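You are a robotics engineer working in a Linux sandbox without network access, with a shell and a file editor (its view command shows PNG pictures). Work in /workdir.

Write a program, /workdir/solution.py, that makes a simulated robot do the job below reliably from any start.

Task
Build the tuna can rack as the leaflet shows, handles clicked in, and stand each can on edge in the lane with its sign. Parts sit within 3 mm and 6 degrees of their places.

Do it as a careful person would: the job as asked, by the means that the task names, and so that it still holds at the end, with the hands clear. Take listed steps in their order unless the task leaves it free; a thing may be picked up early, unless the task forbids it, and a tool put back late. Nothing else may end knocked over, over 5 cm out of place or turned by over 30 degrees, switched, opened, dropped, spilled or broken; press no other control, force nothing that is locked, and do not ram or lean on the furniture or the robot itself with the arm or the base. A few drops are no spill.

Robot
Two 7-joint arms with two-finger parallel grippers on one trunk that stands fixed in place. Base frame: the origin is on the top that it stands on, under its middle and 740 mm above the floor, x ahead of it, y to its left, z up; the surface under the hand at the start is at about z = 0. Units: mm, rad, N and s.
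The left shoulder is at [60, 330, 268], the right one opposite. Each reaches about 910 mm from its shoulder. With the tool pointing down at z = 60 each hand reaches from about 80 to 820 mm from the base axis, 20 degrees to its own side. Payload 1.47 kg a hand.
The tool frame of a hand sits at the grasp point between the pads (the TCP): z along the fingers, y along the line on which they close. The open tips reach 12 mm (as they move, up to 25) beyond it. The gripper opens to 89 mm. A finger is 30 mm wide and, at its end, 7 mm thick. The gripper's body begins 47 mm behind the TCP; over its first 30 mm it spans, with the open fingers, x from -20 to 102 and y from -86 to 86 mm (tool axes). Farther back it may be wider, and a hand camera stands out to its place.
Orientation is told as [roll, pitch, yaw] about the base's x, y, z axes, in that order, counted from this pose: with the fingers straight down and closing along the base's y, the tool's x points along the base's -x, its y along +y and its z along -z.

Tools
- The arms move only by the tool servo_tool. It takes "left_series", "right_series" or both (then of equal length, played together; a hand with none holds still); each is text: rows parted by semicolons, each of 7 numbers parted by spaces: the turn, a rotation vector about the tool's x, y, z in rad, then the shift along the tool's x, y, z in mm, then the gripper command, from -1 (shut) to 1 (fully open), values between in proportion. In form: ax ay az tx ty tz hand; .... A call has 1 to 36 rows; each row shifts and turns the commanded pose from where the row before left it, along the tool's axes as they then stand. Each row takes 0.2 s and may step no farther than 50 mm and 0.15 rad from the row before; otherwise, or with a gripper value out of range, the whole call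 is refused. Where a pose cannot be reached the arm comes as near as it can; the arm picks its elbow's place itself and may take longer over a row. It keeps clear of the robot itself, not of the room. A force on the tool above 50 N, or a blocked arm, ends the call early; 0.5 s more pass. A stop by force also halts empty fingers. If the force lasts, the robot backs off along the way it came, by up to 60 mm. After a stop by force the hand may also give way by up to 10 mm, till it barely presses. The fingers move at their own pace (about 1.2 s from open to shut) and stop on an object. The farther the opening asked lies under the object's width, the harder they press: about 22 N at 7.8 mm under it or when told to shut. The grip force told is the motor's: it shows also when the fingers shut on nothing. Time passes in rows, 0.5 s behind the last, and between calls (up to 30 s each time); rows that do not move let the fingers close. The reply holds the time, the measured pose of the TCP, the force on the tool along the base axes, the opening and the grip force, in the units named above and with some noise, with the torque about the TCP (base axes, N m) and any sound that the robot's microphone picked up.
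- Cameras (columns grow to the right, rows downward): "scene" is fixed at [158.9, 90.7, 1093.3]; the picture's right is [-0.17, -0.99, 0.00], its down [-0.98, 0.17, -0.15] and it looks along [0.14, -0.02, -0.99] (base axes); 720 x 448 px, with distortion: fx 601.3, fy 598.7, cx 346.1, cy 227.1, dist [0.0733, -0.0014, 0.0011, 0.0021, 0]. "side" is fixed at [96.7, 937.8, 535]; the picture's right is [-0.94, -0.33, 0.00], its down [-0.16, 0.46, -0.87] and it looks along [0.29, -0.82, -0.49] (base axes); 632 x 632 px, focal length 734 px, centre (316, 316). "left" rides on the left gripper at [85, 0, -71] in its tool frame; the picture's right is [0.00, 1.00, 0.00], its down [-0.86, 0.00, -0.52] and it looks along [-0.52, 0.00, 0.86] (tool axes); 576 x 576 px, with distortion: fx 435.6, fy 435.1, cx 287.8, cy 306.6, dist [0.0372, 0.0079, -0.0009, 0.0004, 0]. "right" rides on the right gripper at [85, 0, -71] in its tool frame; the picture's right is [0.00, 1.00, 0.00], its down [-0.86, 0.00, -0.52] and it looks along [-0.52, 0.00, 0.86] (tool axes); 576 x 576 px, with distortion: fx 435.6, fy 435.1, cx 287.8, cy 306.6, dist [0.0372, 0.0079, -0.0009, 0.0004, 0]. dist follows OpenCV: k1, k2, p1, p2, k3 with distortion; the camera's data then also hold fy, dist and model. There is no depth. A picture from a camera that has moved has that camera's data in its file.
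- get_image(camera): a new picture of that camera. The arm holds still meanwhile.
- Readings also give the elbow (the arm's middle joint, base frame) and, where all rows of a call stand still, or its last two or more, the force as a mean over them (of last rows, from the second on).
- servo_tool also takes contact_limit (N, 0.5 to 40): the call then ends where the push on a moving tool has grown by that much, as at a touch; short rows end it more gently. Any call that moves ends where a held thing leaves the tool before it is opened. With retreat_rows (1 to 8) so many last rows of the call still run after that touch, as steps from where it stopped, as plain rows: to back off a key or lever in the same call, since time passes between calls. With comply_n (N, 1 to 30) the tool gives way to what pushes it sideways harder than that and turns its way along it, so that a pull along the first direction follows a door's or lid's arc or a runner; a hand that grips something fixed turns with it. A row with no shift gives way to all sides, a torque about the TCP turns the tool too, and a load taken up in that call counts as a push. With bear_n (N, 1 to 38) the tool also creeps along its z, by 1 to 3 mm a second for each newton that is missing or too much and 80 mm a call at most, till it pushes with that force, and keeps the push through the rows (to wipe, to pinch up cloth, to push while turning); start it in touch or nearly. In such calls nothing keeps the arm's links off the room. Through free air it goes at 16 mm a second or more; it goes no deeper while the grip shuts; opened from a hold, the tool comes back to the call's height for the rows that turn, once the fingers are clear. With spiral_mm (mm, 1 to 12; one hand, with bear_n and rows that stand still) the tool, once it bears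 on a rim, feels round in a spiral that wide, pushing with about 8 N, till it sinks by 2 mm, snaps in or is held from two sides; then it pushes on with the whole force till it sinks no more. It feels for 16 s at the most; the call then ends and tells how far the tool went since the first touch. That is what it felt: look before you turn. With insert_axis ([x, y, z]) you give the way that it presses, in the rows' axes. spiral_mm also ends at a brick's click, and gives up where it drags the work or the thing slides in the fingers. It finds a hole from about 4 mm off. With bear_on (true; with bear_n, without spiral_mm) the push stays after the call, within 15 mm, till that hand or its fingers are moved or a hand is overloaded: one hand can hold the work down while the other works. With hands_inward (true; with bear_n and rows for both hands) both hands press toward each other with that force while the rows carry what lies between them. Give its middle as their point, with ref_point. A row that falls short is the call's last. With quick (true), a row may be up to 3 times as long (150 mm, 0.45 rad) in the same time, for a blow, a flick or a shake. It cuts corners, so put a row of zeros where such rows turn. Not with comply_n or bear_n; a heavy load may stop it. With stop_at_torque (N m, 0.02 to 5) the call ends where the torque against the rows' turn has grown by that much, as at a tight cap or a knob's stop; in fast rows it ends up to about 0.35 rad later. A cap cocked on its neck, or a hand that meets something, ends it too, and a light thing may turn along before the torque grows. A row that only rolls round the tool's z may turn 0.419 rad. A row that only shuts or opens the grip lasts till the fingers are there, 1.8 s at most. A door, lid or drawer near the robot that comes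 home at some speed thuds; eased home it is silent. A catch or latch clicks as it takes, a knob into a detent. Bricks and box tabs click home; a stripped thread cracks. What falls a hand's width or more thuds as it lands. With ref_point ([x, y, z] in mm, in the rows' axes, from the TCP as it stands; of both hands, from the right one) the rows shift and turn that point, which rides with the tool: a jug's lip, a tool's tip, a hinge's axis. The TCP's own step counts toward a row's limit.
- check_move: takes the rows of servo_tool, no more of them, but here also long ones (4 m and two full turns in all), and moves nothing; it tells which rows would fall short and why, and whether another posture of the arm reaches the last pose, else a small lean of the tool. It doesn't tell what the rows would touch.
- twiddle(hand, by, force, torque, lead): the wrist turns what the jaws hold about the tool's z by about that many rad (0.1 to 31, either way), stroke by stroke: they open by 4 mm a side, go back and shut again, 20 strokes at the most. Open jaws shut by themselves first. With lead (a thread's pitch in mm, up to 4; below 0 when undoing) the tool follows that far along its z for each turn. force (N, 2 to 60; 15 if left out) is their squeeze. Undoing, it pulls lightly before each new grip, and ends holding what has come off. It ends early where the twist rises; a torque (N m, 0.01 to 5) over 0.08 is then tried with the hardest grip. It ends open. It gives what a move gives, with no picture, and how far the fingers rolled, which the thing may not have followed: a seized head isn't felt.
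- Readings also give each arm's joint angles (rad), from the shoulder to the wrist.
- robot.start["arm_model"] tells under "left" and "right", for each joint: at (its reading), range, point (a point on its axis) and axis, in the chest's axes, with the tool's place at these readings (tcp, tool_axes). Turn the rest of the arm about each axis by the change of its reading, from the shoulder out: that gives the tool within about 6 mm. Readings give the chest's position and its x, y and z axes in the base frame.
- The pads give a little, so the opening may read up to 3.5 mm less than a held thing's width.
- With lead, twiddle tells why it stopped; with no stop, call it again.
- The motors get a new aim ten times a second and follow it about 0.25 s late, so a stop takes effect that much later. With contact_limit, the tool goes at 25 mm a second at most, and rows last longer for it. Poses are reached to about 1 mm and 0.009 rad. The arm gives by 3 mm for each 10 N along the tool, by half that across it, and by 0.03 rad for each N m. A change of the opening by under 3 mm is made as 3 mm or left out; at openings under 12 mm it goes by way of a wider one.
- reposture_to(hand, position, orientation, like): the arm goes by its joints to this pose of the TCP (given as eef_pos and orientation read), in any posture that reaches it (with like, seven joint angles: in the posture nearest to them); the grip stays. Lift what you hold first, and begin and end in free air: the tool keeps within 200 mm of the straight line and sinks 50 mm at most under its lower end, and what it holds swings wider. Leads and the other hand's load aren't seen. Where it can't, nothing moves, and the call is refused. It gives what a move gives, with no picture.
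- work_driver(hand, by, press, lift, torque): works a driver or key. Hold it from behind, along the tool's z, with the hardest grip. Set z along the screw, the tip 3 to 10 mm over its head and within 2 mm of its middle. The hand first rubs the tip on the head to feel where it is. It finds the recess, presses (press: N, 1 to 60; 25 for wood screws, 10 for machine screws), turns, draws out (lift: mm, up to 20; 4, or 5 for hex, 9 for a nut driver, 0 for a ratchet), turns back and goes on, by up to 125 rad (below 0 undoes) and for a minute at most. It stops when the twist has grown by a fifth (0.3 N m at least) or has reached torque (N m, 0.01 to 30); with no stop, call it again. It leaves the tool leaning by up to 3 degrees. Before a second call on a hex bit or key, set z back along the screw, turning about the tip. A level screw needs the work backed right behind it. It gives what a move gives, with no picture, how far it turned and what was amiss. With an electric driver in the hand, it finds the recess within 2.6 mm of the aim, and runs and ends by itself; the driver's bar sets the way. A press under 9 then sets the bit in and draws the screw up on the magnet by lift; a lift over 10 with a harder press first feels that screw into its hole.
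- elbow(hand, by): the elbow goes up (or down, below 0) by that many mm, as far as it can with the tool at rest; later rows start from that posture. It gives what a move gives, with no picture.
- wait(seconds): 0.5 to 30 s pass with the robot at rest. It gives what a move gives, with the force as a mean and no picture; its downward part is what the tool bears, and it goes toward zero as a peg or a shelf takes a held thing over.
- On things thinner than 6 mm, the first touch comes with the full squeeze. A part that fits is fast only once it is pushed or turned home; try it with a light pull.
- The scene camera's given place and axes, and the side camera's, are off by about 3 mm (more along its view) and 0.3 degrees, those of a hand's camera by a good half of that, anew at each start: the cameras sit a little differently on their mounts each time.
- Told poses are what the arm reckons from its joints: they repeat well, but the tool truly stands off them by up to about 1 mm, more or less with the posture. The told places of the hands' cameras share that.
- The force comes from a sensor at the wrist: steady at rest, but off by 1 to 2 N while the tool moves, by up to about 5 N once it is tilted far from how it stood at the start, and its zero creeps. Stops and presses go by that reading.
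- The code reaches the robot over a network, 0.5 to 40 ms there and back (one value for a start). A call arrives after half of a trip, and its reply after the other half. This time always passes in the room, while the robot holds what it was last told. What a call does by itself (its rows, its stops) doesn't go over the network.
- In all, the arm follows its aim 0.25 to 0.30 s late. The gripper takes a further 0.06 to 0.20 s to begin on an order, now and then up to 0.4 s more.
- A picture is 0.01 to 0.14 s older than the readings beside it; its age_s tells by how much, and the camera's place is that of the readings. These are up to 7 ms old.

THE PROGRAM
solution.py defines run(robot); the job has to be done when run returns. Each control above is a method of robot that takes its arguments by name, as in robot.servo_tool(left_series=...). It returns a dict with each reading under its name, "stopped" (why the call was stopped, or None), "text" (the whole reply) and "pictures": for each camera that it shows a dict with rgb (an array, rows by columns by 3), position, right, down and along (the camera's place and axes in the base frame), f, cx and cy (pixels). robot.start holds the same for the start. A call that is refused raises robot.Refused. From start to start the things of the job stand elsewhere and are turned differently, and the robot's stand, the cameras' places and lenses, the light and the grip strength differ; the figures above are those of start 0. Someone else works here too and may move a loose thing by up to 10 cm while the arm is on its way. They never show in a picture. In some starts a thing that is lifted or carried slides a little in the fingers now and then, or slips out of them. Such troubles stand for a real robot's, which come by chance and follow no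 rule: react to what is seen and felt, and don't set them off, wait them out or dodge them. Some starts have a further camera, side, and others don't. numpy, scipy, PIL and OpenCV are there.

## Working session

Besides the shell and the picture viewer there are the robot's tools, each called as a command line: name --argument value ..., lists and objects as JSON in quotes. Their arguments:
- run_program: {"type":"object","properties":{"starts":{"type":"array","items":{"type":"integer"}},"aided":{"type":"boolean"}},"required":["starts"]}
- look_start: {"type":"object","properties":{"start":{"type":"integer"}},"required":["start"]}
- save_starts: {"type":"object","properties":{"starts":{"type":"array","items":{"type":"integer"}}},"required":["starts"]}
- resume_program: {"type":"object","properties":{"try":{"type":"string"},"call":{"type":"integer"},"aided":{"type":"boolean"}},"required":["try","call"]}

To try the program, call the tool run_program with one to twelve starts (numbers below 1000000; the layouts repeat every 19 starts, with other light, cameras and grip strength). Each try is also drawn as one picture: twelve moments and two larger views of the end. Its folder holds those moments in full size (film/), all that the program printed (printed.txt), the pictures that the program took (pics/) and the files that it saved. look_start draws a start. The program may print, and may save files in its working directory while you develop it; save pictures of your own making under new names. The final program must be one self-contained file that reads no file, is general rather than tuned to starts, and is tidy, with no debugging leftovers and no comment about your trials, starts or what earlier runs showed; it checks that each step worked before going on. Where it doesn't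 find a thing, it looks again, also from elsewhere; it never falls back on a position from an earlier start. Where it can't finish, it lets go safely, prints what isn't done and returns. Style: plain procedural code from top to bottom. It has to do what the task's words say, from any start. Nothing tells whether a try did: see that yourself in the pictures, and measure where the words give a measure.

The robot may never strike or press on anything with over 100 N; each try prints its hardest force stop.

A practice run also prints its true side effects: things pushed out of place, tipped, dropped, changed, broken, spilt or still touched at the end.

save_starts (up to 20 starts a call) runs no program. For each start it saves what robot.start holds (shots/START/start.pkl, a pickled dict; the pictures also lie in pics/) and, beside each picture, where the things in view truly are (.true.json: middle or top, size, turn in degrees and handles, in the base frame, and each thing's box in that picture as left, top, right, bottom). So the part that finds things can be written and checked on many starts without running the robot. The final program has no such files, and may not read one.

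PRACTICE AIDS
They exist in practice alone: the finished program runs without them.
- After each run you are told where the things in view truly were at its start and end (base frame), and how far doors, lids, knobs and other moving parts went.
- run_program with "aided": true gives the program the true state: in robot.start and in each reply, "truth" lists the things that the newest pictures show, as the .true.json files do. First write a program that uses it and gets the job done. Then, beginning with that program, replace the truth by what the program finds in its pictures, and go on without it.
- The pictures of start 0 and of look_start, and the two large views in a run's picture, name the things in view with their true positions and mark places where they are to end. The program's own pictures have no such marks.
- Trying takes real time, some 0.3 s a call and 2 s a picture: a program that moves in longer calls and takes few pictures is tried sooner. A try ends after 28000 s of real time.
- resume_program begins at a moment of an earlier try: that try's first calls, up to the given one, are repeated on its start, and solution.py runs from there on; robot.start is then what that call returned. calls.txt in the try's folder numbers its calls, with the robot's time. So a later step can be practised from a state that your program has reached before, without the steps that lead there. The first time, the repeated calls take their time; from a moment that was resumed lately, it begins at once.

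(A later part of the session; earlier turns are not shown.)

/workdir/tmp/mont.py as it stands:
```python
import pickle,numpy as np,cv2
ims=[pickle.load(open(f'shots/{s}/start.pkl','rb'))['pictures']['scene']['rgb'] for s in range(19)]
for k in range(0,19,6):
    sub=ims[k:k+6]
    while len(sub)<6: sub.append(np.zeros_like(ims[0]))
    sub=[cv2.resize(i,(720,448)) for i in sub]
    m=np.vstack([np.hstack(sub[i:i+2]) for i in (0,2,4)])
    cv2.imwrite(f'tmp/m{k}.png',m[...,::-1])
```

```bash
cd /workdir; cat src/d_search.py src/e_job.py
```

```text
# ---------------------------------------------------------------- searching

CELL, SPAN = 2.0, 300.0
STANDS_AT = {"panel": 10.0, "rail": 10.0, "sign": 10.0, "can": 10.0, "handle": 11.5}


def tint(rgb, colour):
    """How much of a colour there is in these pixels, from about 0 to 1."""
    red, green, blue = np.moveaxis(rgb + 8.0, -1, 0)
    if colour == "blue":
        amount = (blue - red) / (blue + red) * 3
    elif colour == "red":
        amount = (red - green) / (red + green) * 4 - 0.6
    elif colour == "yellow":
        amount = (green - blue) / (green + blue) * 3 - 0.4 - np.maximum(red / green - 1.35, 0) * 3
    else:
        amount = 1.2 - red / np.median(red) * 1.2 - np.abs(red - blue) / (red + blue)
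    return amount.clip(0, 1)


def from_above(view, image, centre, z):
    """A picture as it lies on a level plane, and where the plane shows in it."""
    steps = np.arange(-SPAN, SPAN + 1, CELL)
    points = np.stack(np.broadcast_arrays(centre[0] + steps[None], centre[1] + steps[:, None], z), -1)
    return sample(image, project(view, points)), in_sight(view, points).astype(np.float32)


def edge_layers(views, thing, centre, z):
    """For each height at which a thing has upper edges: the pictures' edge directions there, and its own."""
    table = thing[0]
    table = table[((table[:, 8] > 0.9) | (table[:, 11] > 0.9)) & (table[:, 12] == 0)]
    heights = table[:, 2].round()
    layers = []
    for height in np.unique(heights):
        rows = table[heights == height]
        if len(rows) > len(table) / 8:
            flats = [from_above(view, view["image"], centre, z + height) for view in views]
            field = sum(grain_of(flat) @ [1, 1j] * cv2.erode(seen, np.ones((3, 3))) for flat, seen in flats)
            layers.append((field, rows[:, 0] + 1j * rows[:, 1], -(rows[:, 3] + 1j * rows[:, 4]) ** 2, 2))
    return layers


def colour_layers(views, kind, colour, centre, z):
    """Where all pictures have a colour in a level cut through a part, and the part's patch with a margin."""
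    length, width, height = {"can": (56, 36, 45), "sign": (34, 6, 34), "handle": (74, 10, HANDLE_BAR)}[kind]
    flats = [from_above(view, tint(view["image"], colour), centre, z + height) for view in views]
    field = np.min([flat * seen for flat, seen in flats], 0)
    field = cv2.morphologyEx(field, cv2.MORPH_CLOSE, np.ones((9, 9) if kind == "can" else (2, 2)))
    x, y = np.mgrid[-length / 2 - 12:length / 2 + 13:CELL, -width / 2 - 12:width / 2 + 13:CELL]
    inside = (np.abs(x) <= length / 2) & (np.abs(y) <= width / 2)
    weights = np.where(inside, 1 / inside.sum(), -(0.5 if kind == "can" else 2.0) / (~inside).sum())
    return [(field + 0j, (x + 1j * y).ravel(), weights.ravel(), 0)]


def sweep(layers, centre, z, yaws, count):
    """The poses at which the layers' patterns match their fields best."""
    size = layers[0][0].shape[0]
    padded = fft.next_fast_len(size + 90)
    spectra = [fft.fft2(field.astype(np.complex64), (padded, padded)) for field, *_ in layers]
    best, best_yaw = np.full((size, size), -np.inf, np.float32), np.zeros((size, size))
    for yaw in yaws:
        total = 0
        for spectrum, (_, points, weights, order) in zip(spectra, layers):
            cells = points * np.exp(1j * yaw) / CELL
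            kernel = np.zeros((padded, padded), np.complex64)
            np.add.at(kernel, (cells.imag.round().astype(int), cells.real.round().astype(int)),
                      weights * np.exp(1j * order * yaw))
            total = total + spectrum * fft.fft2(kernel).conj()
        score = fft.ifft2(total).real[:size, :size]
        best_yaw[score > best] = yaw
        best = np.maximum(best, score)
    rows, columns = np.nonzero((best == cv2.dilate(best, np.ones((7, 7)))) & (best > 0.3 * best.max()))
    return [pose(centre[0] - SPAN + CELL * columns[i], centre[1] - SPAN + CELL * rows[i], z,
                 yaw=best_yaw[rows[i], columns[i]]) for i in np.argsort(-best[rows, columns])[:count]]


def sight(views, kind, guess, reach):
    """A standing part's pose from each view, searched for so far about a guess, with the share of edges met."""
    thing = alone(kind)
    if kind == "can":
        turns = np.radians(range(0, 180, 10) if reach > 10 else (-5, 0, 5))
        place = max((comb(views, thing, guess @ pose(yaw=yaw), x=steps(reach, reach / 10), y=steps(reach, reach / 10))
                     for yaw in turns), key=lambda result: result[1])[0]
    else:
        place = comb(views, thing, guess, x=steps(reach, reach / 14), y=steps(3, reach / 20),
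                     yaw=steps(6, 1.5) / max(SIZE[kind][0], 60))[0]
    return [fit([view], thing, place, [3, 3, 0.5, 0.002, 0.002, 0.05], (4, 2.5, 2.5)) for view in views]


def find_parts(views, kind, colour, centre):
    """The parts of a kind that stand about a spot and show in both views, surest first."""
    z = STANDS_AT[kind]
    if colour:
        guesses = sweep(colour_layers(views, kind, colour, centre, z), centre, z, np.radians(range(0, 180, 10)), 8)
    else:
        guesses = sweep(edge_layers(views, alone(kind), centre, z), centre, z, np.radians(range(0, 180, 2)), 24)
    sightings = []
    for guess in guesses:
        (one, share), (other, other_share) = sight(views, kind, guess, 20)
        if min(share, other_share) > 0.42 and apart(one, other) < 4:
            sightings.append((share + other_share, level(between(one, other, 0.5), z)))
    found = []
    for _, place in sorted(sightings, key=lambda sighting: -sighting[0]):
        if all((np.abs((inv(place) @ other)[:2, 3]) > [SIZE[kind][0], 25]).any() for other in found):
            found.append(place)
    return found


# ---------------------------------------------------------------- the rack

SIDE_SPOT = {"left": (330.0, 410.0), "right": (330.0, -200.0)}
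MIDDLE_SPOT = (320.0, 100.0)


def rack():
    return model([("base", pose())] + S["placed"])


def sight_base(view, guess, reach=4.0):
    thing = rack()
    place = comb([view], thing, guess, x=steps(reach, reach / 4), y=steps(reach, reach / 4),
                 yaw=steps(reach, reach / 3) / 200)[0]
    return fit([view], thing, place, [3, 3, 3, 0.005, 0.005, 0.03], (6, 4, 2.5, 2.5))


def find_base(hand, held=None):
    """Look for the base from above: where it was last, then from other sides and over other spots."""
    x, y = MIDDLE_SPOT if S["base"] is None else S["base"][:2, 3]
    for dx, dy, turn in ((0, 0, 90), (0, 0, 270), (0, 0, 180), (0, 150, 90), (0, -150, 270), (60, 0, 180)):
        spot = pose(x + dx, y + dy, 300)
        travel(hand, [spot @ pose(yaw=bearing(hand, spot) + np.radians(turn)) @ pose(-60)], 300)
        view = look(hand)
        if held:
            view = past(view, held[0], view["hand"] @ held[1])
        guesses = sweep(edge_layers([view], rack(), spot[:2, 3], BASE_TOP), spot[:2, 3], BASE_TOP,
                        np.radians(range(0, 360, 2)), 8)
        place, share = max((sight_base(view, guess) for guess in guesses), key=lambda seen: seen[1], default=(0, 0))
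        if share > 0.52:
            S["base"] = level(place, BASE_TOP)
            return
    raise GiveUp("the base is not to be seen")


def calibrate(hand):
    """Learn how the hand's camera sits, by looking at the base with the hand turned three ways."""
    for attempt in range(4):
        if attempt or S["base"] is None:
            find_base(hand)
        base, views, seen = S["base"], [], []
        for turn in np.radians((60, 180, 300)):
            at = pose(*base[:2, 3], TRAVEL_Z, yaw=bearing(hand, base) + turn)
            if views:
                move(hand, at, rest=2)
            else:
                travel(hand, [at], TRAVEL_Z)
            views.append(look(hand))
            seen.append(sight_base(views[-1], base, 8.0))
        mount, base, misfit = mount_error(views, [place for place, _ in seen])
        if misfit < 3 and min(share for _, share in seen) > 0.55:
            S["mount"][hand], S["base"] = mount, base
            S["calibrated"].add(hand)
            return
    raise GiveUp(f"the {hand} camera's views of the base do not agree")


def park(hand):
    spot = pose(330, 380 * SIDE[hand], 250)
    travel(hand, [spot @ pose(yaw=np.pi / 2), spot @ pose(yaw=-np.pi / 2)], 250)


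def take_turn(hand):
    """Clear the other hand away and make this one ready."""
    if S["working"] != hand:
        park("right" if hand == "left" else "left")
        S["working"] = hand
    if hand not in S["calibrated"]:
        calibrate(hand)


# ---------------------------------------------------------------- picking

GRIP_AT = {"panel": pose(-5, 0, 44), "rail": pose(-7, 0, 38), "sign": pose(0, 0, 41),
           "handle": pose(0, 0, 61), "can": pose(0, 0, 68)}
THICK = {"panel": 6.0, "rail": 6.0, "sign": 6.0, "handle": 12.0, "can": 38.0}
HOME_SIDE = {"panel": "left", "rail": "left", "handle": "left", "sign": "right", "can": "right"}


def survey(hand, spot):
    """Two pictures of a stretch of the table, from opposite sides."""
    take_turn(hand)
    move(hand, width=OPEN)
    views = []
    middle = pose(*spot, 340)
    for turn in (np.pi / 2, -np.pi / 2):
        travel(hand, [middle @ pose(yaw=bearing(hand, middle) + turn) @ pose(-100)], 340)
        views.append(look(hand))
    return views


def loose_parts(kind, colour):
    """Yield hand and pose for the parts of a kind that are not built in yet, looking ever farther for them."""
    home = HOME_SIDE[kind]
    away = "right" if home == "left" else "left"
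    x, y = SIDE_SPOT[home]
    stops = [(home, (x, y)), (home, (x, y)), (home, (x + 50, y + 60)), (home, (x, y - 80)),
             (home, MIDDLE_SPOT), (away, SIDE_SPOT[away])]
    for i, (hand, spot) in enumerate(stops):
        if i or hand not in S["surveys"]:
            S["surveys"][hand] = survey(hand, spot), spot, {}
        views, spot, stock = S["surveys"][hand]
        if (kind, colour) not in stock:
            stock[kind, colour] = [place for place in find_parts(views, kind, colour, spot)
                                   if (np.abs((inv(S["base"]) @ place)[:2, 3]) > [125, 104]).any()]
        while stock[kind, colour]:
            yield hand, stock[kind, colour].pop(0)


def holding(hand, kind):
    return -4 < read(hand, "gripper_width") - THICK[kind] < 2 and read(hand, "finger_force") > 8


def pick(kind, colour):
    """Find a part, take it and lift it. Gives the hand, and the part's pose in it."""
    for hand, guess in loose_parts(kind, colour):
        take_turn(hand)
        back = pose(-max(SIZE[kind][0] / 2 - 70, 0))
        options = [guess @ turn @ back @ GRIP_AT[kind] for turn in (pose(), HALF_TURN)]
        guess = travel(hand, options, guess[2, 3] + SIZE[kind][2] + 55) @ inv(back @ GRIP_AT[kind])
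        (place, share), = sight([look(hand)], kind, guess, 6)
        if share < 0.45:
            continue
        place = level(place, guess[2, 3])
        grip = place @ GRIP_AT[kind]
        move(hand, level(grip, place[2, 3] + SIZE[kind][2] + 35), width=THICK[kind] + 18)
        move(hand, width=THICK[kind] + 18)
        if move(hand, grip, contact_limit=6):
            move(hand, width=0)
            held = inv(where(hand)) @ place
            held = pose(held[0, 3], 0, held[2, 3])
            if holding(hand, kind):
                S["load"] = THICK[kind]
                move(hand, grip @ pose(z=20), step=10)
                return hand, held
            move(hand, width=THICK[kind] + 18)
    raise GiveUp(f"found no {colour or ''} {kind} to take")


# ---------------------------------------------------------------- placing

SLOT_DEPTH, FINGER_TIP = 8.0, 25.5
SIDEWAYS = (0, 0.5, -0.5, 0, 1.0, -1.0, 1.6, -1.6)
ROUND = ((0, 0), (1, 0), (-1, 0), (0, 1), (0, -1), (2, 0), (-2, 0), (1, 1), (-1, -1), (1, -1), (-1, 1), (0, 2), (0, -2))
BESIDE = {"panel": pose(8), "sign": pose(0, -7), "handle": pose(0, 10)}


def height_over(hand, held, target):
    return (inv(target) @ where(hand) @ held)[2, 3]


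def let_go(hand, kind):
    S["load"] = None
    move(hand, width=read(hand, "gripper_width") + (5 if kind == "can" else 8))


def regrip(hand, kind, goal):
    """Loosen the fingers round a standing part, shift the hand and shut them again."""
    S["load"] = None
    move(hand, width=THICK[kind] + 3.5)
    move(hand, goal, step=4, contact_limit=5)
    move(hand, width=0)
    S["load"] = THICK[kind]


def slide_felt(hand, held, flat):
    """Stand the held part on a flat spot, and tell how much lower it hangs than thought."""
    if move(hand, flat @ pose(z=20) @ inv(held), contact_limit=5):
        move(hand, flat @ pose(z=-4) @ inv(held), step=2, contact_limit=3)
    return height_over(hand, held, flat)


def slot_in(hand, kind, held, target):
    """Dip a plate's near corner into its slot, slide it to the slot's end, level it and lower it."""
    half, tilt, inset = (86, 0.036, 2) if kind == "panel" else (17, 0.14, 3)

    def corner(x, y, z, pitch):
        return target @ pose(x - half, y, z, pitch=-pitch) @ pose(half) @ inv(held)

    for y in SIDEWAYS:
        if not move(hand, corner(inset, y, SLOT_DEPTH + 4, tilt), contact_limit=15):
            return False
        if move(hand, corner(inset, y, SLOT_DEPTH - 4, tilt), step=2, contact_limit=4):
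            move(hand, corner(0.8 - inset, y, SLOT_DEPTH - 4, tilt), step=1.5)
            if move(hand, corner(1 - inset, y, 2.5, 0), step=0.5, contact_limit=10):
                move(hand, corner(2 - inset, y, -3, 0), step=1.5, contact_limit=6)
                if height_over(hand, held, target) < 2.5:
                    return True
        move(hand, S["aim"][hand] @ pose(z=4))
    return False


def lap_on(hand, kind, held, target):
    """Lower a rail into the panels' notches until its own notches have taken the panels."""
    for x, y in ROUND:
        move(hand, target @ pose(0, y, 45) @ inv(held), contact_limit=15)
        for along in (x, x + 0.9, x - 0.9, x + 1.8, x - 1.8, x + 2.7, x - 2.7):
            move(hand, level(target @ pose(along, y) @ inv(held), S["aim"][hand][2, 3]))
            move(hand, target @ pose(along, y, 8.5) @ inv(held), step=2, contact_limit=3)
            height = height_over(hand, held, target)
            if height < 11.5:
                return True
            if height > 26:
                break
            move(hand, S["aim"][hand] @ pose(z=3))
        else:
            regrip(hand, kind, target @ pose(0, y, 14) @ inv(held))
            return False
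    return False


def click_in(hand, kind, held, target):
    """Feel a handle's pins into their holes and push until it clicks."""
    for x, y in ROUND:
        move(hand, S["aim"][hand] @ pose(z=3))
        move(hand, target @ pose(0.9 * x, 0.9 * y, 12) @ inv(held), contact_limit=15)
        move(hand, target @ pose(0.9 * x, 0.9 * y, -3) @ inv(held), step=2, contact_limit=5)
        if height_over(hand, held, target) < 7:
            move(hand, S["aim"][hand] @ pose(z=-12), step=2, contact_limit=18)
            return True
    return False


def set_down(hand, kind, held, target):
    """Lower a can into its lane."""
    move(hand, target @ pose(z=-3) @ inv(held), step=4, contact_limit=4)
    return height_over(hand, held, target) < 12


def press_home(hand, kind, target, force):
    """Push on a part's top with shut fingers, and tell how much too high it sits."""
    top = target @ pose(z=SIZE[kind][2] + FINGER_TIP)
    move(hand, top @ pose(z=18), step=10)
    move(hand, width=0)
    move(hand, top @ pose(z=-3 - force / 3), step=3, contact_limit=force)
    height = (inv(top) @ where(hand))[2, 3]
    move(hand, top @ pose(z=25), width=20)
    return height


PUT = {"panel": slot_in, "sign": slot_in, "rail": lap_on, "handle": click_in, "can": set_down}
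IN_HAND = {"handle": [1, 0.3, 0.3, 0.03, 0.003, 0.005]}


def sight_held(view, kind, held):
    place, share = fit([view], alone(kind), view["hand"] @ held, IN_HAND.get(kind, [1.5, 0.5, 0.1, 0.002, 0.001, 0.004]))
    return inv(view["hand"]) @ place, share


def put(hand, kind, held, spot):
    """Carry a part to its spot on the base and put it in."""
    doubt = 0.55
    for _ in range(6):
        top = BASE_TOP + max([0] + [place[2, 3] + SIZE[other][2] for other, place in S["placed"]])
        hover = max(top + 16, 60) - held[2, 3]
        options = [S["base"] @ spot @ turn @ inv(held) for turn in (pose(), HALF_TURN)]
        turned = spot if travel(hand, options, hover) is options[0] else spot @ HALF_TURN
        view = look(hand)
        seen, _ = sight_held(view, kind, held)
        base, share = sight_base(past(view, kind, view["hand"] @ seen), S["base"])
        if share < doubt:
            find_base(hand, (kind, held))
            doubt = 0.35
            continue
        S["base"] = base = level(base)
        target = base @ turned
        if kind in BESIDE:
            flat = base @ BESIDE[kind] @ level(turned, 0)
            move(hand, level(flat @ inv(seen), hover))
            slide = slide_felt(hand, seen, flat)
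            if slide > 2:
                regrip(hand, kind, flat @ inv(held))
                continue
            seen = seen @ pose(z=-slide)
            move(hand, S["aim"][hand] @ pose(z=4))
        else:
            move(hand, level(target @ inv(seen), hover))
        if PUT[kind](hand, kind, seen, target):
            clicked = "snap" in S["reply"].get("heard", "")
            let_go(hand, kind)
            if kind == "can":
                move(hand, S["aim"][hand] @ pose(z=30), step=10)
            else:
                press_home(hand, kind, target, 35 if kind == "handle" and not clicked else 8)
            return
    raise GiveUp(f"the {kind} does not go in")


def leaflet_steps():
    """Kind, colour and pose on the base of each part, in the leaflet's order."""
    quarter = np.pi / 2
    return ([("panel", None, pose(x, MIDDLE_Y, -SLOT_DEPTH, yaw=quarter)) for x in PANEL_X]
            + [("rail", None, pose(0, MIDDLE_Y + y, 2)) for y in (-74.5, 74.5)]
            + [("handle", "dark", pose(x, MIDDLE_Y, -9, yaw=quarter)) for x in HANDLE_X]
            + [("sign", colour, pose(x, SIGN_Y, -9)) for colour, x in LANE_X.items()]
            + [("can", colour, pose(x * 1.02, MIDDLE_Y + y, yaw=quarter))
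               for colour, x in LANE_X.items() for y in (34.5, -34.5)])


def begin(robot):
    S.clear()
    S.update(robot=robot, reply=robot.start, base=None, placed=[], surveys={}, calibrated=set(), working=None, load=None,
             mount={hand: pose() for hand in SIDE}, grip={hand: 1.0 for hand in SIDE})
    S["aim"] = {hand: where(hand) for hand in SIDE}


def run(robot):
    begin(robot)
    try:
        for kind, colour, spot in leaflet_steps()[len(S["placed"]):]:
            hand, held = pick(kind, colour)
            put(hand, kind, held, spot)
            S["placed"].append((kind, spot))
        park(hand)
        print("The rack is built and filled.")
    except GiveUp as trouble:
        print(f"Not finished: {trouble}.")
    except Lost:
        print(f"Lost the {kind}.")
        S["robot"].wait(seconds=1)
        S["robot"].get_image(camera="scene")
```

```bash
cd /workdir; cat src/z_debug.py; cat dev.py mont.py tmp/fails.py tmp/shares.py
```

```text
# ---------------------------------------------------------------- development only
import pickle, time
np.set_printoptions(suppress=True, linewidth=220, precision=3)
_log = open('log.txt', 'w'); D = {'n': 0, 'truth': {}, 'tag': ''}
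def log(*a): print(*a, file=_log, flush=True)
def f6(m): v = numbers(m); return '[%.1f %.1f %.1f | %.0f %.0f %.0f]' % (*v[:3], *(v[3:] * 1000))
def _extra(r): return {a: b for a, b in r.items() if 'as much as was asked' not in str(b) and a not in ('stopped','text','time_s','chest position','chest axes','truth','pictures') and not a.startswith(('left','right'))} or ''
def _wrap(name, after, before=None):
    f = globals()[name]
    def g(*a, **k):
        if before: before(*a, **k)
        r = f(*a, **k); after(r, *a, **k); return r
    globals()[name] = g
def _stop(r):
    s = r['stopped']
    return '' if not s else 'TOUCH' if 'as much as was asked' in s else 'STOP ' + s
def _mv(ok, hand, goal=None, width=None, **k):
    r = S['reply']
    rel = ' rel ' + f6(inv(D['target']) @ where(hand) @ D['held']) if D.get('target') is not None else ''
    log(f"   t{r['time_s']:.1f} {hand[0]}", rel or f6(where(hand)), 'off', f6(inv(S['aim'][hand]) @ where(hand)), 'F', *read(hand,'wrist_force'), 'T', *read(hand,'ft_torque'), 'w', read(hand,'gripper_width'), read(hand,'finger_force'), {a:b for a,b in k.items() if a not in('rest','step')} or '', _stop(r), _extra(r))
_wrap('move', _mv)
_wrap('reposture', lambda ok, hand, goal, j: log(f"   t{S['reply']['time_s']:.1f} {hand[0]} rp", f6(goal), read(hand, 'joint angles'), '' if ok else 'FAILED ' + str(S['reply']['stopped']), 'w', read(hand,'gripper_width'), _extra(S['reply'])))
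def look(hand):
    r = S['robot'].get_image(camera=hand); p = r['pictures'][hand]
    v = make_view(hand, p, where(hand), read(hand, 'gripper_width'))
    D['n'] += 1; name = 'v%03d' % D['n']
    cv2.imwrite(name + '.png', p['rgb'][..., ::-1], [cv2.IMWRITE_PNG_COMPRESSION, 1])
    meta = {k: x for k, x in v.items() if k not in ('rgb', 'image', 'grain')}
    meta.update(width=read(hand, 'gripper_width'), truth=r.get('truth'), base=S['base'], placed=list(S['placed']), tag=D['tag'], side=hand, held=D.get('held'))
    pickle.dump(meta, open(name + '.pkl', 'wb')); log('  look', name, hand, D['tag'])
    D['now'] = r.get('truth') or []
    return v
def _near(kind, P):
    c = carry(P, [0, 0, SIZE[kind][2] / 2]); key = {'can': 'tuna can', 'base': 'rack base'}.get(kind, kind)
    ts = [t for t in D.get('now', []) if key in t['name']]
    if not ts: return ''
    t = min(ts, key=lambda t: norm(c - t['centre']))
    e = P[:3, :3].T @ (t['centre'] - c)
    return 'truth-est %.1f %.1f %.1f yaw %.1f tilt %s' % (*e, (t['yaw'] - np.degrees(numbers(P)[5]) + 90) % 180 - 90, t['tilt'])
_wrap('sight_base', lambda r, v, g, reach=4: log('  base', f6(r[0]), 'moved', f6(inv(g) @ r[0]), 'share %.2f' % r[1], _near('base', r[0])))
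_wrap('sight', lambda r, vs, kind, g, reach: len(vs) == 1 and log('  sight', kind, f6(r[0][0]), 'moved', f6(inv(g) @ r[0][0]), 'share %.2f' % r[0][1], _near(kind, r[0][0])))
_wrap('sight_held', lambda r, v, kind, held: log('  held', kind, f6(r[0]), 'moved', f6(inv(held) @ r[0]), 'share %.2f' % r[1], _near(kind, v['hand'] @ r[0])))
_wrap('find_parts', lambda r, vs, kind, colour, c: log('  found', kind, colour, *[f6(p) for p in r]))
_wrap('mount_error', lambda r, *a: log('  mount', f6(r[0]), 'base', f6(r[1]), 'misfit %.2f' % r[2]))
_wrap('pick', lambda r, kind, colour: D.update(tag=f'put {kind}', held=r[1]), lambda kind, colour: (log('PICK', len(S['placed']), kind, colour), D.update(tag=f'pick {kind}', held=None)))
for _k, _f in list(PUT.items()):
    def _g(hand, kind, held, target, _f=_f):
        D.update(target=target, held=held); log('  INSERT', kind); r = _f(hand, kind, held, target); D['target'] = None; log('  ->', r); return r
    PUT[_k] = _g

class _Robot:
    def __init__(s, r):
        s.r, s.start, s.Refused = r, r.start, r.Refused
    def __getattr__(s, k):
        def call(**a):
            r = getattr(s.r, k)(**a); D['calls'] = D.get('calls', 0) + 1; return r
        return call
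def _save(*a):
    n = len(S['placed']); log('STATE', n, 'after call', D.get('calls', 0))
    pickle.dump(({k: v for k, v in S.items() if k not in ('robot', 'reply', 'surveys')}, D.get('calls', 0)), open(f'state{n}.pkl', 'wb'))
_wrap('pick', lambda *a: None, _save)
def _begun(r, robot):
    S['robot'] = _Robot(robot)
    if 'RESUME' in globals():
        st, D['calls'] = pickle.load(open('/workdir/runs/%s/state%d.pkl' % RESUME, 'rb')); S.update(st)
_wrap('begin', _begun)

_wrap('slide_felt', lambda r, *a: log('  slide %.1f' % r))
_wrap('press_home', lambda r, hand, kind, t, f: log('  pressed', kind, f, 'height %.1f' % r))
import sys,pickle,glob,time,os
import cv2,numpy as np
_src=''.join(open(f).read() for f in sorted(glob.glob('/workdir/src/[a-e]_*.py')))
exec(compile(_src,'core','exec'))
np.set_printoptions(suppress=True,linewidth=200,precision=3)
S['mount']={'left':np.eye(4),'right':np.eye(4)}
def load(f,hand='left'):
    p=pickle.load(open(f+'.pkl','rb'))
    if isinstance(p,tuple):
        p=p[0]; c=pose(*p['position']); c[:3,:3]=np.array([p['right'],p['down'],p['along']]).T
        m=pose(85,0,-71); m[:3,:3]=np.array([[0,1,0],[-.8572,0,-.515],[-.515,0,.8572]]).T
        p['hand']=c@inv(m)@TOOL; p['width']=89
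    else: p['rgb']=cv2.imread(f+'.png')[...,::-1].copy()
    v=make_view(hand,p,p['hand'],p['width'])
    if 'camera' in p: v['camera']=p['camera']; v['blocks']=p['blocks']
    return v
def draw(v,thing,place,sc=2,im=None,col=None):
    if im is None: im=cv2.resize(v['rgb'],None,fx=sc,fy=sc,interpolation=cv2.INTER_CUBIC)
    pts,px,ac,tr=find_edges(v,thing,place,2.5)
    uv=project(v,carry(place,pts)); r=np.abs(dot(uv-px,ac))
    for u,e,t in zip((uv+.5)*sc-.5,r,tr):
        c=col or ((0,255,0) if e<.9 and t>.4 else (255,0,0) if t>.4 else (0,128,255))
        cv2.circle(im,(int(round(u[0])),int(round(u[1]))),1 if sc>1 else 0,c,-1)
    return im
def crop(v,im,place,size,sc=2,z=25):
    u=(project(v,carry(place,[0,0,z]))*sc).astype(int); h=size//2
    u=np.clip(u,h,im.shape[0]-h); return im[u[1]-h:u[1]+h,u[0]-h:u[0]+h]
def sheet(ims,cols,f='/workdir/tmp/m.png',rot=True):
    H=max(i.shape[0] for i in ims);W=max(i.shape[1] for i in ims)
    ims=[np.pad(i[::-1,::-1] if rot else i,((0,H-i.shape[0]),(0,W-i.shape[1]),(0,0))) for i in ims]
    while len(ims)%cols: ims.append(ims[0]*0)
    cv2.imwrite(f,np.vstack([np.hstack(ims[i:i+cols]) for i in range(0,len(ims),cols)])[...,::-1])
KIND=lambda n:'base' if 'base' in n else 'panel' if 'panel' in n else 'rail' if 'rail' in n else 'sign' if 'sign' in n else 'can' if 'tuna can' in n else None
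def tpose(t): return pose(*t['centre'][:2],14 if 'base' in t['name'] else 10,yaw=np.radians(t['yaw']))
import sys,cv2,numpy as np
# mont.py out cols scale rot files...
out,cols,sc,rot=sys.argv[1],int(sys.argv[2]),float(sys.argv[3]),int(sys.argv[4])
ims=[cv2.imread(f) for f in sys.argv[5:]]
if rot: ims=[i[::-1,::-1] for i in ims]
ims=[cv2.resize(i,None,fx=sc,fy=sc,interpolation=cv2.INTER_CUBIC if sc>1 else cv2.INTER_AREA) for i in ims]
H=max(i.shape[0] for i in ims);W=max(i.shape[1] for i in ims)
ims=[np.pad(i,((0,H-i.shape[0]),(0,W-i.shape[1]),(0,0))) for i in ims]
while len(ims)%cols: ims.append(np.zeros_like(ims[0]))
cv2.imwrite(out,np.vstack([np.hstack(ims[i:i+cols]) for i in range(0,len(ims),cols)]))
import sys,re
for d in sys.argv[1:]:
    L=open(d+'/log.txt').read().split('\n')
    for i,l in enumerate(L):
        if '-> False' in l:
            j=max(k for k in range(i) if 'INSERT' in L[k]); k=max(k for k in range(j) if ' held ' in L[k])
            print('==',d,L[j]); print(L[k][:130]); print(L[k+1][:130])
            rows=L[j+1:i]
            for r in rows[:int(__import__('os').environ.get('N',12))]:
                r=re.sub(r"off \[[^]]*\]|w \d.*?(?=\{|$)|'contact_limit': ",'',r); print(r[:120])
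import sys,re,collections,numpy as np
B=collections.defaultdict(list);H=collections.defaultdict(list);G=collections.defaultdict(list);E=collections.defaultdict(list);P=collections.defaultdict(list)
for d in sys.argv[1:]:
    L=open(d+'/log.txt').read().split('\n')
    for i,l in enumerate(L):
        m=re.match(r'  (held|sight) (\w+) .*share ([\d.]+)',l)
        if not m: continue
        k=m[2]; e=re.search(r'truth-est (\S+) (\S+) (\S+)',l)
        if m[1]=='held':
            H[k].append(float(m[3])); s=re.search(r'share ([\d.]+)',L[i+1])
            if s: B[k].append(float(s[1]))
            if e: E[k].append([float(x) for x in e.groups()])
        else:
            G[k].append(float(m[3]))
            if e: P[k].append([float(x) for x in e.groups()])
for k in G:
    q=lambda a:np.percentile(a,[0,10,50,100]).round(2) if len(a) else ''
    print(k,len(G[k]),'pick',q(G[k]),'held',q(H[k]),'base',q(B[k]))
    if len(E[k]): print('    pick err',np.mean(P[k],0).round(1),np.std(P[k],0).round(1),np.abs(P[k]).max(0),'held err',np.mean(E[k],0).round(1),np.std(E[k],0).round(1),np.abs(E[k]).max(0))
```

View /workdir/start0/pics/000_scene.png

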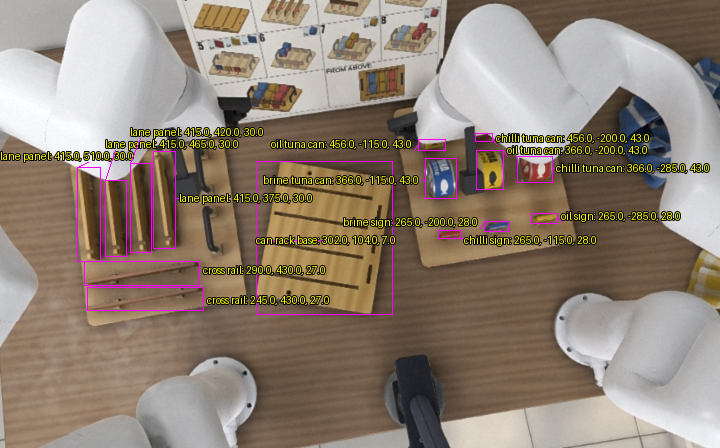

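```bash
cd /workdir; ls runs/018_start20 | head -100 | tr '\n' ' '; ls runs/018_start20/film; tail -30 runs/018_start29/log.txt | cut -c1-220; ls tmp | tr '\n' ' '
```

```text
calls.txt film film.png log.txt pics printed.txt solution.py state0.pkl state1.pkl state10.pkl state11.pkl state12.pkl state13.pkl state14.pkl state15.pkl state16.pkl state2.pkl state3.pkl state4.pkl state5.pkl state6.pkl state7.pkl state8.pkl state9.pkl v001.pkl v001.png v002.pkl v002.png v003.pkl v003.png v004.pkl v004.png v005.pkl v005.png v006.pkl v006.png v007.pkl v007.png v008.pkl v008.png v009.pkl v009.png v010.pkl v010.png v011.pkl v011.png v012.pkl v012.png v013.pkl v013.png v014.pkl v014.png v015.pkl v015.png v016.pkl v016.png v017.pkl v017.png v018.pkl v018.png v019.pkl v019.png v020.pkl v020.png v021.pkl v021.png v022.pkl v022.png v023.pkl v023.png v024.pkl v024.png v025.pkl v025.png v026.pkl v026.png v027.pkl v027.png v028.pkl v028.png v029.pkl v029.png v030.pkl v030.png v031.pkl v031.png v032.pkl v032.png v033.pkl v033.png v034.pkl v034.png v035.pkl v035.png v036.pkl v036.png v037.pkl v037.png v038.pkl v038.png 00_0s.png
01_40s.png
02_64s.png
03_100s.png
04_142s.png
05_180s.png
06_258s.png
07_321s.png
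08_447s.png
09_616s.png
10_683s.png
11_784s.png
  base [302.6 16.1 13.3 | 2 3 -347] moved [0.5 0.3 -0.7 | 2 3 2] share 0.44 truth-est -54.0 15.4 0.5 yaw -0.1 tilt 0
  base [280.7 117.4 13.1 | -0 1 2794] moved [-0.2 -1.5 -0.9 | -0 1 2] share 0.42 truth-est -1.0 72.4 0.9 yaw -0.1 tilt 0
  base [360.3 13.8 13.0 | -1 -1 2795] moved [-0.3 0.0 -1.0 | -1 -1 2] share 0.38 truth-est 109.1 2.1 0.8 yaw -0.1 tilt 0
   t9.5 l rp [256.8 51.3 170.0 | 0 0 91] [0.951, -0.367, 0.003, 2.583, 0.005, 0.923, -2.098]  w 88.8 
   t10.7 l [256.5 51.4 170.1 | -5 0 92] off [-0.3 0.1 0.1 | -5 0 1] F -0.2 0.0 0.5 T 0.0 -0.04 0.0 w 88.8 0.0   
  look v002 left pick panel
  base [258.1 50.7 13.1 | 2 0 2794] moved [-1.4 0.1 -0.9 | 2 0 0] share 0.84 truth-est 0.5 2.0 0.9 yaw -0.1 tilt 0
   t14.7 l [256.8 51.3 170.3 | 0 2 2187] off [0.0 -0.0 0.3 | 0 2 1] F 0.1 0.3 0.1 T -0.03 0.02 -0.01 w 88.8 0.0   
  look v003 left pick panel
  base [255.2 50.4 13.3 | -1 0 2795] moved [1.2 1.4 -0.7 | -1 0 1] share 0.85 truth-est -2.1 0.7 0.7 yaw -0.1 tilt 0
   t18.8 l [257.0 51.3 169.6 | -0 -2 -2002] off [-0.1 0.2 -0.4 | -0 -2 1] F 0.0 0.0 -0.1 T 0.0 0.0 0.0 w 88.8 0.1   
  look v004 left pick panel
  base [256.5 48.3 13.3 | -1 -2 2794] moved [-0.7 2.9 -0.7 | -1 -2 -0] share 0.86 truth-est -0.2 -0.8 0.7 yaw -0.1 tilt 0
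  mount [-1.0 -0.8 -1.4 | -0 1 1] base [256.6 49.8 14.0 | 0 -1 2794] misfit 0.56
   t19.7 l [256.9 51.3 169.5 | -0 -2 -2002] off [-0.1 0.1 -0.5 | -0 -2 1] F 0.0 0.1 -0.2 T -0.01 -0.01 0.0 w 88.8 0.1   
   t23.8 l rp [358.4 314.1 340.0 | 0 0 1859] [0.082, -0.611, -0.019, 2.264, -0.012, 1.489, -1.22]  w 88.8 
   t25.0 l [358.3 313.8 340.0 | 0 0 1855] off [-0.3 0.2 0.0 | 0 0 -4] F 0.1 0.0 -0.1 T 0.0 0.01 0.0 w 88.8 0.0   
  look v005 left pick panel
   t28.5 l rp [301.6 505.9 340.0 | 0 0 -1283] [-0.642, -0.611, 0.007, 2.265, 0.007, 1.489, 1.223]  w 88.8 
   t29.7 l [301.6 505.3 339.6 | -2 -4 -1285] off [0.6 -0.2 -0.4 | -2 -4 -2] F 0.1 -0.2 -0.3 T 0.04 0.0 -0.01 w 88.8 0.2   
  look v006 left pick panel
  found panel None [368.5 370.9 10.0 | 0 0 -15] [369.0 415.9 10.0 | 0 0 -14] [367.7 325.9 10.0 | 0 0 -15] [369.8 461.1 10.0 | 0 0 -12]
   t34.7 l rp [389.5 370.5 170.0 | 0 0 3127] [-0.099, -0.4, -0.021, 2.608, -0.01, 0.932, -0.124]  w 88.8 
   t36.0 l [389.0 371.0 104.9 | -2 -2 3130] off [0.5 -0.4 -0.1 | -2 -2 3] F 0.0 -0.2 0.2 T 0.03 -0.01 0.0 w 88.8 0.1   
  look v007 left pick panel
  sight panel [369.0 370.4 10.2 | -0 -0 3126] moved [-0.5 0.4 0.2 | -0 -0 -0] share 0.70 truth-est -0.0 0.4 -0.2 yaw -0.1 tilt 0
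   t37.5 l [373.5 370.6 85.1 | 0 0 3128] off [0.5 -0.2 0.1 | 0 0 2] F 0.1 -0.1 0.0 T 0.02 0.01 0.0 w 23.7 0.1   
   t38.3 l [373.6 370.5 85.1 | 0 0 3128] off [0.4 -0.2 0.1 | 0 0 2] F 0.4 0.0 0.1 T 0.0 0.05 0.0 w 23.7 0.1   
   t40.1 l [373.3 370.1 53.7 | 0 0 3128] off [0.7 0.3 -0.3 | 0 0 2] F -0.1 0.2 0.2 T -0.02 -0.01 0.0 w 23.7 0.0 {'contact_limit': 6}  
   t41.4 l [373.3 370.1 53.7 | 0 0 3128] off [0.7 0.3 -0.3 | 0 0 2] F -0.2 0.1 0.2 T -0.02 -0.04 -0.01 w 6.0 19.7   
a.png b.png fails.py fake.py flip.py ik2.py lay.py leaf.py m.png m0.png m12.png m18.png m2.png m6.png mont.py mont2.py s0.png s12.png s18.png s6.png shares.py sum.py sum.txt t.py t1.py t2.py t3.py t4.py t5.py t6.py 
```

```bash
cd /workdir; python3 tmp/shares.py runs/018_start*; N=7 python3 tmp/fails.py runs/018_start* | head -120; tail -5 runs/018_start29/calls.txt | cut -c1-300
```

```text
panel 21 pick [0.69 0.7  0.73 0.76] held [0.39 0.46 0.51 0.62] base [0.71 0.73 0.79 0.95]
    pick err [-0.4  0.6 -0.1] [0.6 1.  0.2] [1.5 2.1 0.5] held err [-0.4  0.3  0.1] [0.7 0.7 0.3] [1.8 1.5 0.7]
rail 14 pick [0.09 0.11 0.52 0.66] held [0.43 0.45 0.55 0.62] base [0.75 0.76 0.84 0.87]
    pick err [25.6 -3.1 -0. ] [48.6 32.3  0.2] [119.4  82.    0.4] held err [ 1.5 -0.4 -0.1] [1.9 0.4 0.4] [5.4 1.  1. ]
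handle 10 pick [0.51 0.51 0.56 0.61] held [0.25 0.25 0.31 0.45] base [0.56 0.6  0.68 0.73]
sign 15 pick [0.56 0.58 0.66 0.89] held [0.41 0.5  0.64 0.88] base [0.59 0.6  0.66 0.78]
    pick err [-0.3 -0.2  0.2] [0.7 0.6 0.1] [1.9 1.  0.4] held err [-0.9  0.4  0. ] [0.5 0.8 0.4] [1.6 1.7 1.1]
can 30 pick [0.59 0.65 0.71 0.79] held [0.27 0.34 0.45 0.77] base [0.4  0.44 0.52 0.75]
    pick err [ 0.6 -0.1 -1.1] [0.8 0.7 0.2] [2.1 2.1 1.5] held err [ 0.  -0.3 -0.2] [1.1 0.5 0.7] [2.2 1.2 4.8]
== runs/018_start20   INSERT sign
  held sign [-0.2 0.4 -41.0 | -0 0 -0] moved [0.1 0.4 -0.0 | -0 0 -0] share 0.51 truth-est -0.2 -1.2 0.2 yaw -0.0 tilt 0
  base [292.5 119.5 14.2 | -2 3 -1596] moved [-2.1 0.0 0.0 | -2 3 -9] share 0.70 truth-est -0.5 -0.5 -0.2 yaw 0.4 tilt 0
   t542.2 r  rel [3.5 0.2 13.6 | 4 -145 -1]  F 0.2 0.0 1.2 T 0.02 0.01 0.01 {15}  
   t543.9 r  rel [2.8 0.4 6.9 | 4 -143 -1]  F -0.1 0.1 1.4 T 0.01 -0.03 0.01 {4} TOUCH 
   t544.6 r  rel [2.1 -0.0 11.2 | 4 -143 -1]  F 0.0 0.3 0.8 T -0.03 -0.01 0.01 
   t545.5 r  rel [2.8 0.4 14.1 | 4 -143 -1]  F 0.3 0.2 0.9 T -0.01 0.03 0.01 {15}  
   t547.2 r  rel [2.9 0.3 6.8 | 4 -143 -1]  F 0.0 0.0 1.4 T 0.03 -0.01 0.02 {4} TOUCH 
   t548.0 r  rel [2.1 0.2 10.4 | 4 -143 -1]  F 0.1 0.4 0.8 T -0.04 0.0 0.01 
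   t548.7 r  rel [2.5 0.2 14.8 | 4 -143 -1]  F -0.2 0.5 0.9 T -0.05 -0.05 0.01 {15}  
== runs/018_start23   INSERT panel
  held panel [5.2 0.9 -43.7 | -1 0 -0] moved [0.2 0.9 0.0 | -1 0 -0] share 0.48 truth-est -1.8 -0.2 0.6 yaw 0.2 tilt 0
  base [292.4 154.2 14.3 | 2 3 2990] moved [-0.4 2.4 0.2 | 2 3 -6] share 0.79 truth-est -0.5 -1.0 -0.3 yaw -0.3 tilt 0
   t126.0 l  rel [1.9 0.1 14.9 | -3 -35 -1]  F -0.3 0.5 -0.7 T -0.07 -0.05 0.0 {15}  
   t127.6 l  rel [1.8 -0.1 10.1 | -3 -35 -1]  F -0.5 0.6 -0.2 T -0.01 -0.05 -0.01 {4} TOUCH 
   t128.3 l  rel [1.7 -0.3 14.1 | -3 -35 -1]  F -0.7 0.1 -0.3 T -0.01 -0.11 0.0 
   t129.0 l  rel [1.9 0.0 15.4 | -3 -35 -1]  F -0.4 0.4 -0.5 T -0.06 -0.06 0.0 {15}  
   t130.5 l  rel [1.6 0.8 10.0 | -3 -35 -1]  F -0.5 1.0 0.8 T -0.1 -0.06 0.0 {4} TOUCH 
   t131.2 l  rel [1.7 0.7 14.5 | -3 -35 -1]  F -0.3 0.1 -0.5 T -0.01 -0.05 0.0 
   t132.0 l  rel [1.4 -0.8 15.6 | -3 -35 -1]  F -0.6 0.4 -0.6 T -0.05 -0.08 0.0 {15}  
== runs/018_start23   INSERT rail
  held rail [1.0 0.4 -38.4 | -0 0 0] moved [-6.1 0.4 0.0 | -0 0 0] share 0.54 truth-est 5.3 -0.2 0.0 yaw 0.3 tilt 0
  base [291.5 151.2 13.8 | 2 -3 3005] moved [0.3 1.3 -0.1 | 2 -3 10] share 0.83 truth-est -0.4 -0.9 0.2 yaw -0.2 tilt 0
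   t230.7 l  rel [-0.2 -0.3 45.3 | -0 3 2]  F -0.1 -0.1 0.1 T 0.02 -0.03 0.0 {15}  
   t231.4 l  rel [-0.2 -0.3 45.5 | -0 3 2]  F -0.2 0.0 0.1 T 0.01 -0.04 0.0 
   t235.6 l  rel [-0.2 0.0 14.2 | -0 0 -0]  F -0.2 -0.5 0.2 T 0.05 0.01 -0.04 {3} TOUCH 
   t236.4 l  rel [-0.1 0.0 17.0 | -0 4 2]  F -0.4 -0.3 -0.5 T 0.01 -0.03 -0.02 
   t237.1 l  rel [0.9 -0.2 17.2 | 2 3 -0]  F -0.5 -1.4 -0.6 T -0.06 -0.09 -0.05 
   t238.4 l  rel [0.8 0.1 14.2 | -0 2 -0]  F -0.1 -0.1 0.5 T 0.01 0.01 -0.03 {3} TOUCH 
   t239.1 l  rel [0.8 -0.0 16.9 | -0 3 2]  F -0.6 -0.1 -0.4 T 0.0 -0.09 -0.01 
== runs/018_start23   INSERT rail
  held rail [1.6 0.5 -38.6 | -0 0 -0] moved [-5.5 0.5 0.0 | -0 0 -0] share 0.50 truth-est 5.4 -1.0 0.4 yaw -0.2 tilt 0
  base [291.4 151.7 14.1 | 5 -2 3005] moved [-0.1 -0.2 0.2 | 5 -2 -1] share 0.86 truth-est -0.6 -0.4 -0.1 yaw -0.2 tilt 0
   t300.9 l  rel [0.3 -0.5 45.1 | 2 0 -1]  F -0.2 -0.2 -0.1 T 0.04 -0.04 0.0 {15}  
   t301.6 l  rel [0.1 -0.4 45.2 | 3 0 -1]  F -0.3 -0.3 -0.1 T 0.05 -0.05 0.0 
   t304.5 l  rel [-0.2 -0.2 26.9 | 3 0 -1]  F -0.5 -0.3 -0.5 T 0.04 -0.07 0.0 {3} TOUCH 
   t305.7 l  rel [-0.1 -0.5 45.5 | 3 0 -1]  F -0.4 0.0 -0.1 T 0.01 -0.05 -0.01 {15}  
   t306.4 l  rel [0.8 0.1 45.7 | 3 0 -1]  F -0.8 -0.2 -0.3 T 0.03 -0.11 0.0 
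   t310.7 l  rel [0.6 -0.1 13.4 | 3 0 -1]  F -0.5 0.0 0.5 T 0.01 -0.09 0.0 {3} TOUCH 
   t311.4 l  rel [0.8 -0.1 16.7 | 3 0 -1]  F -0.6 0.2 -0.1 T -0.02 -0.09 -0.01 
25 40.1 s servo_tool
26 41.4 s servo_tool
27 42.4 s servo_tool
28 43.9 s wait
29 43.9 s get_image
```

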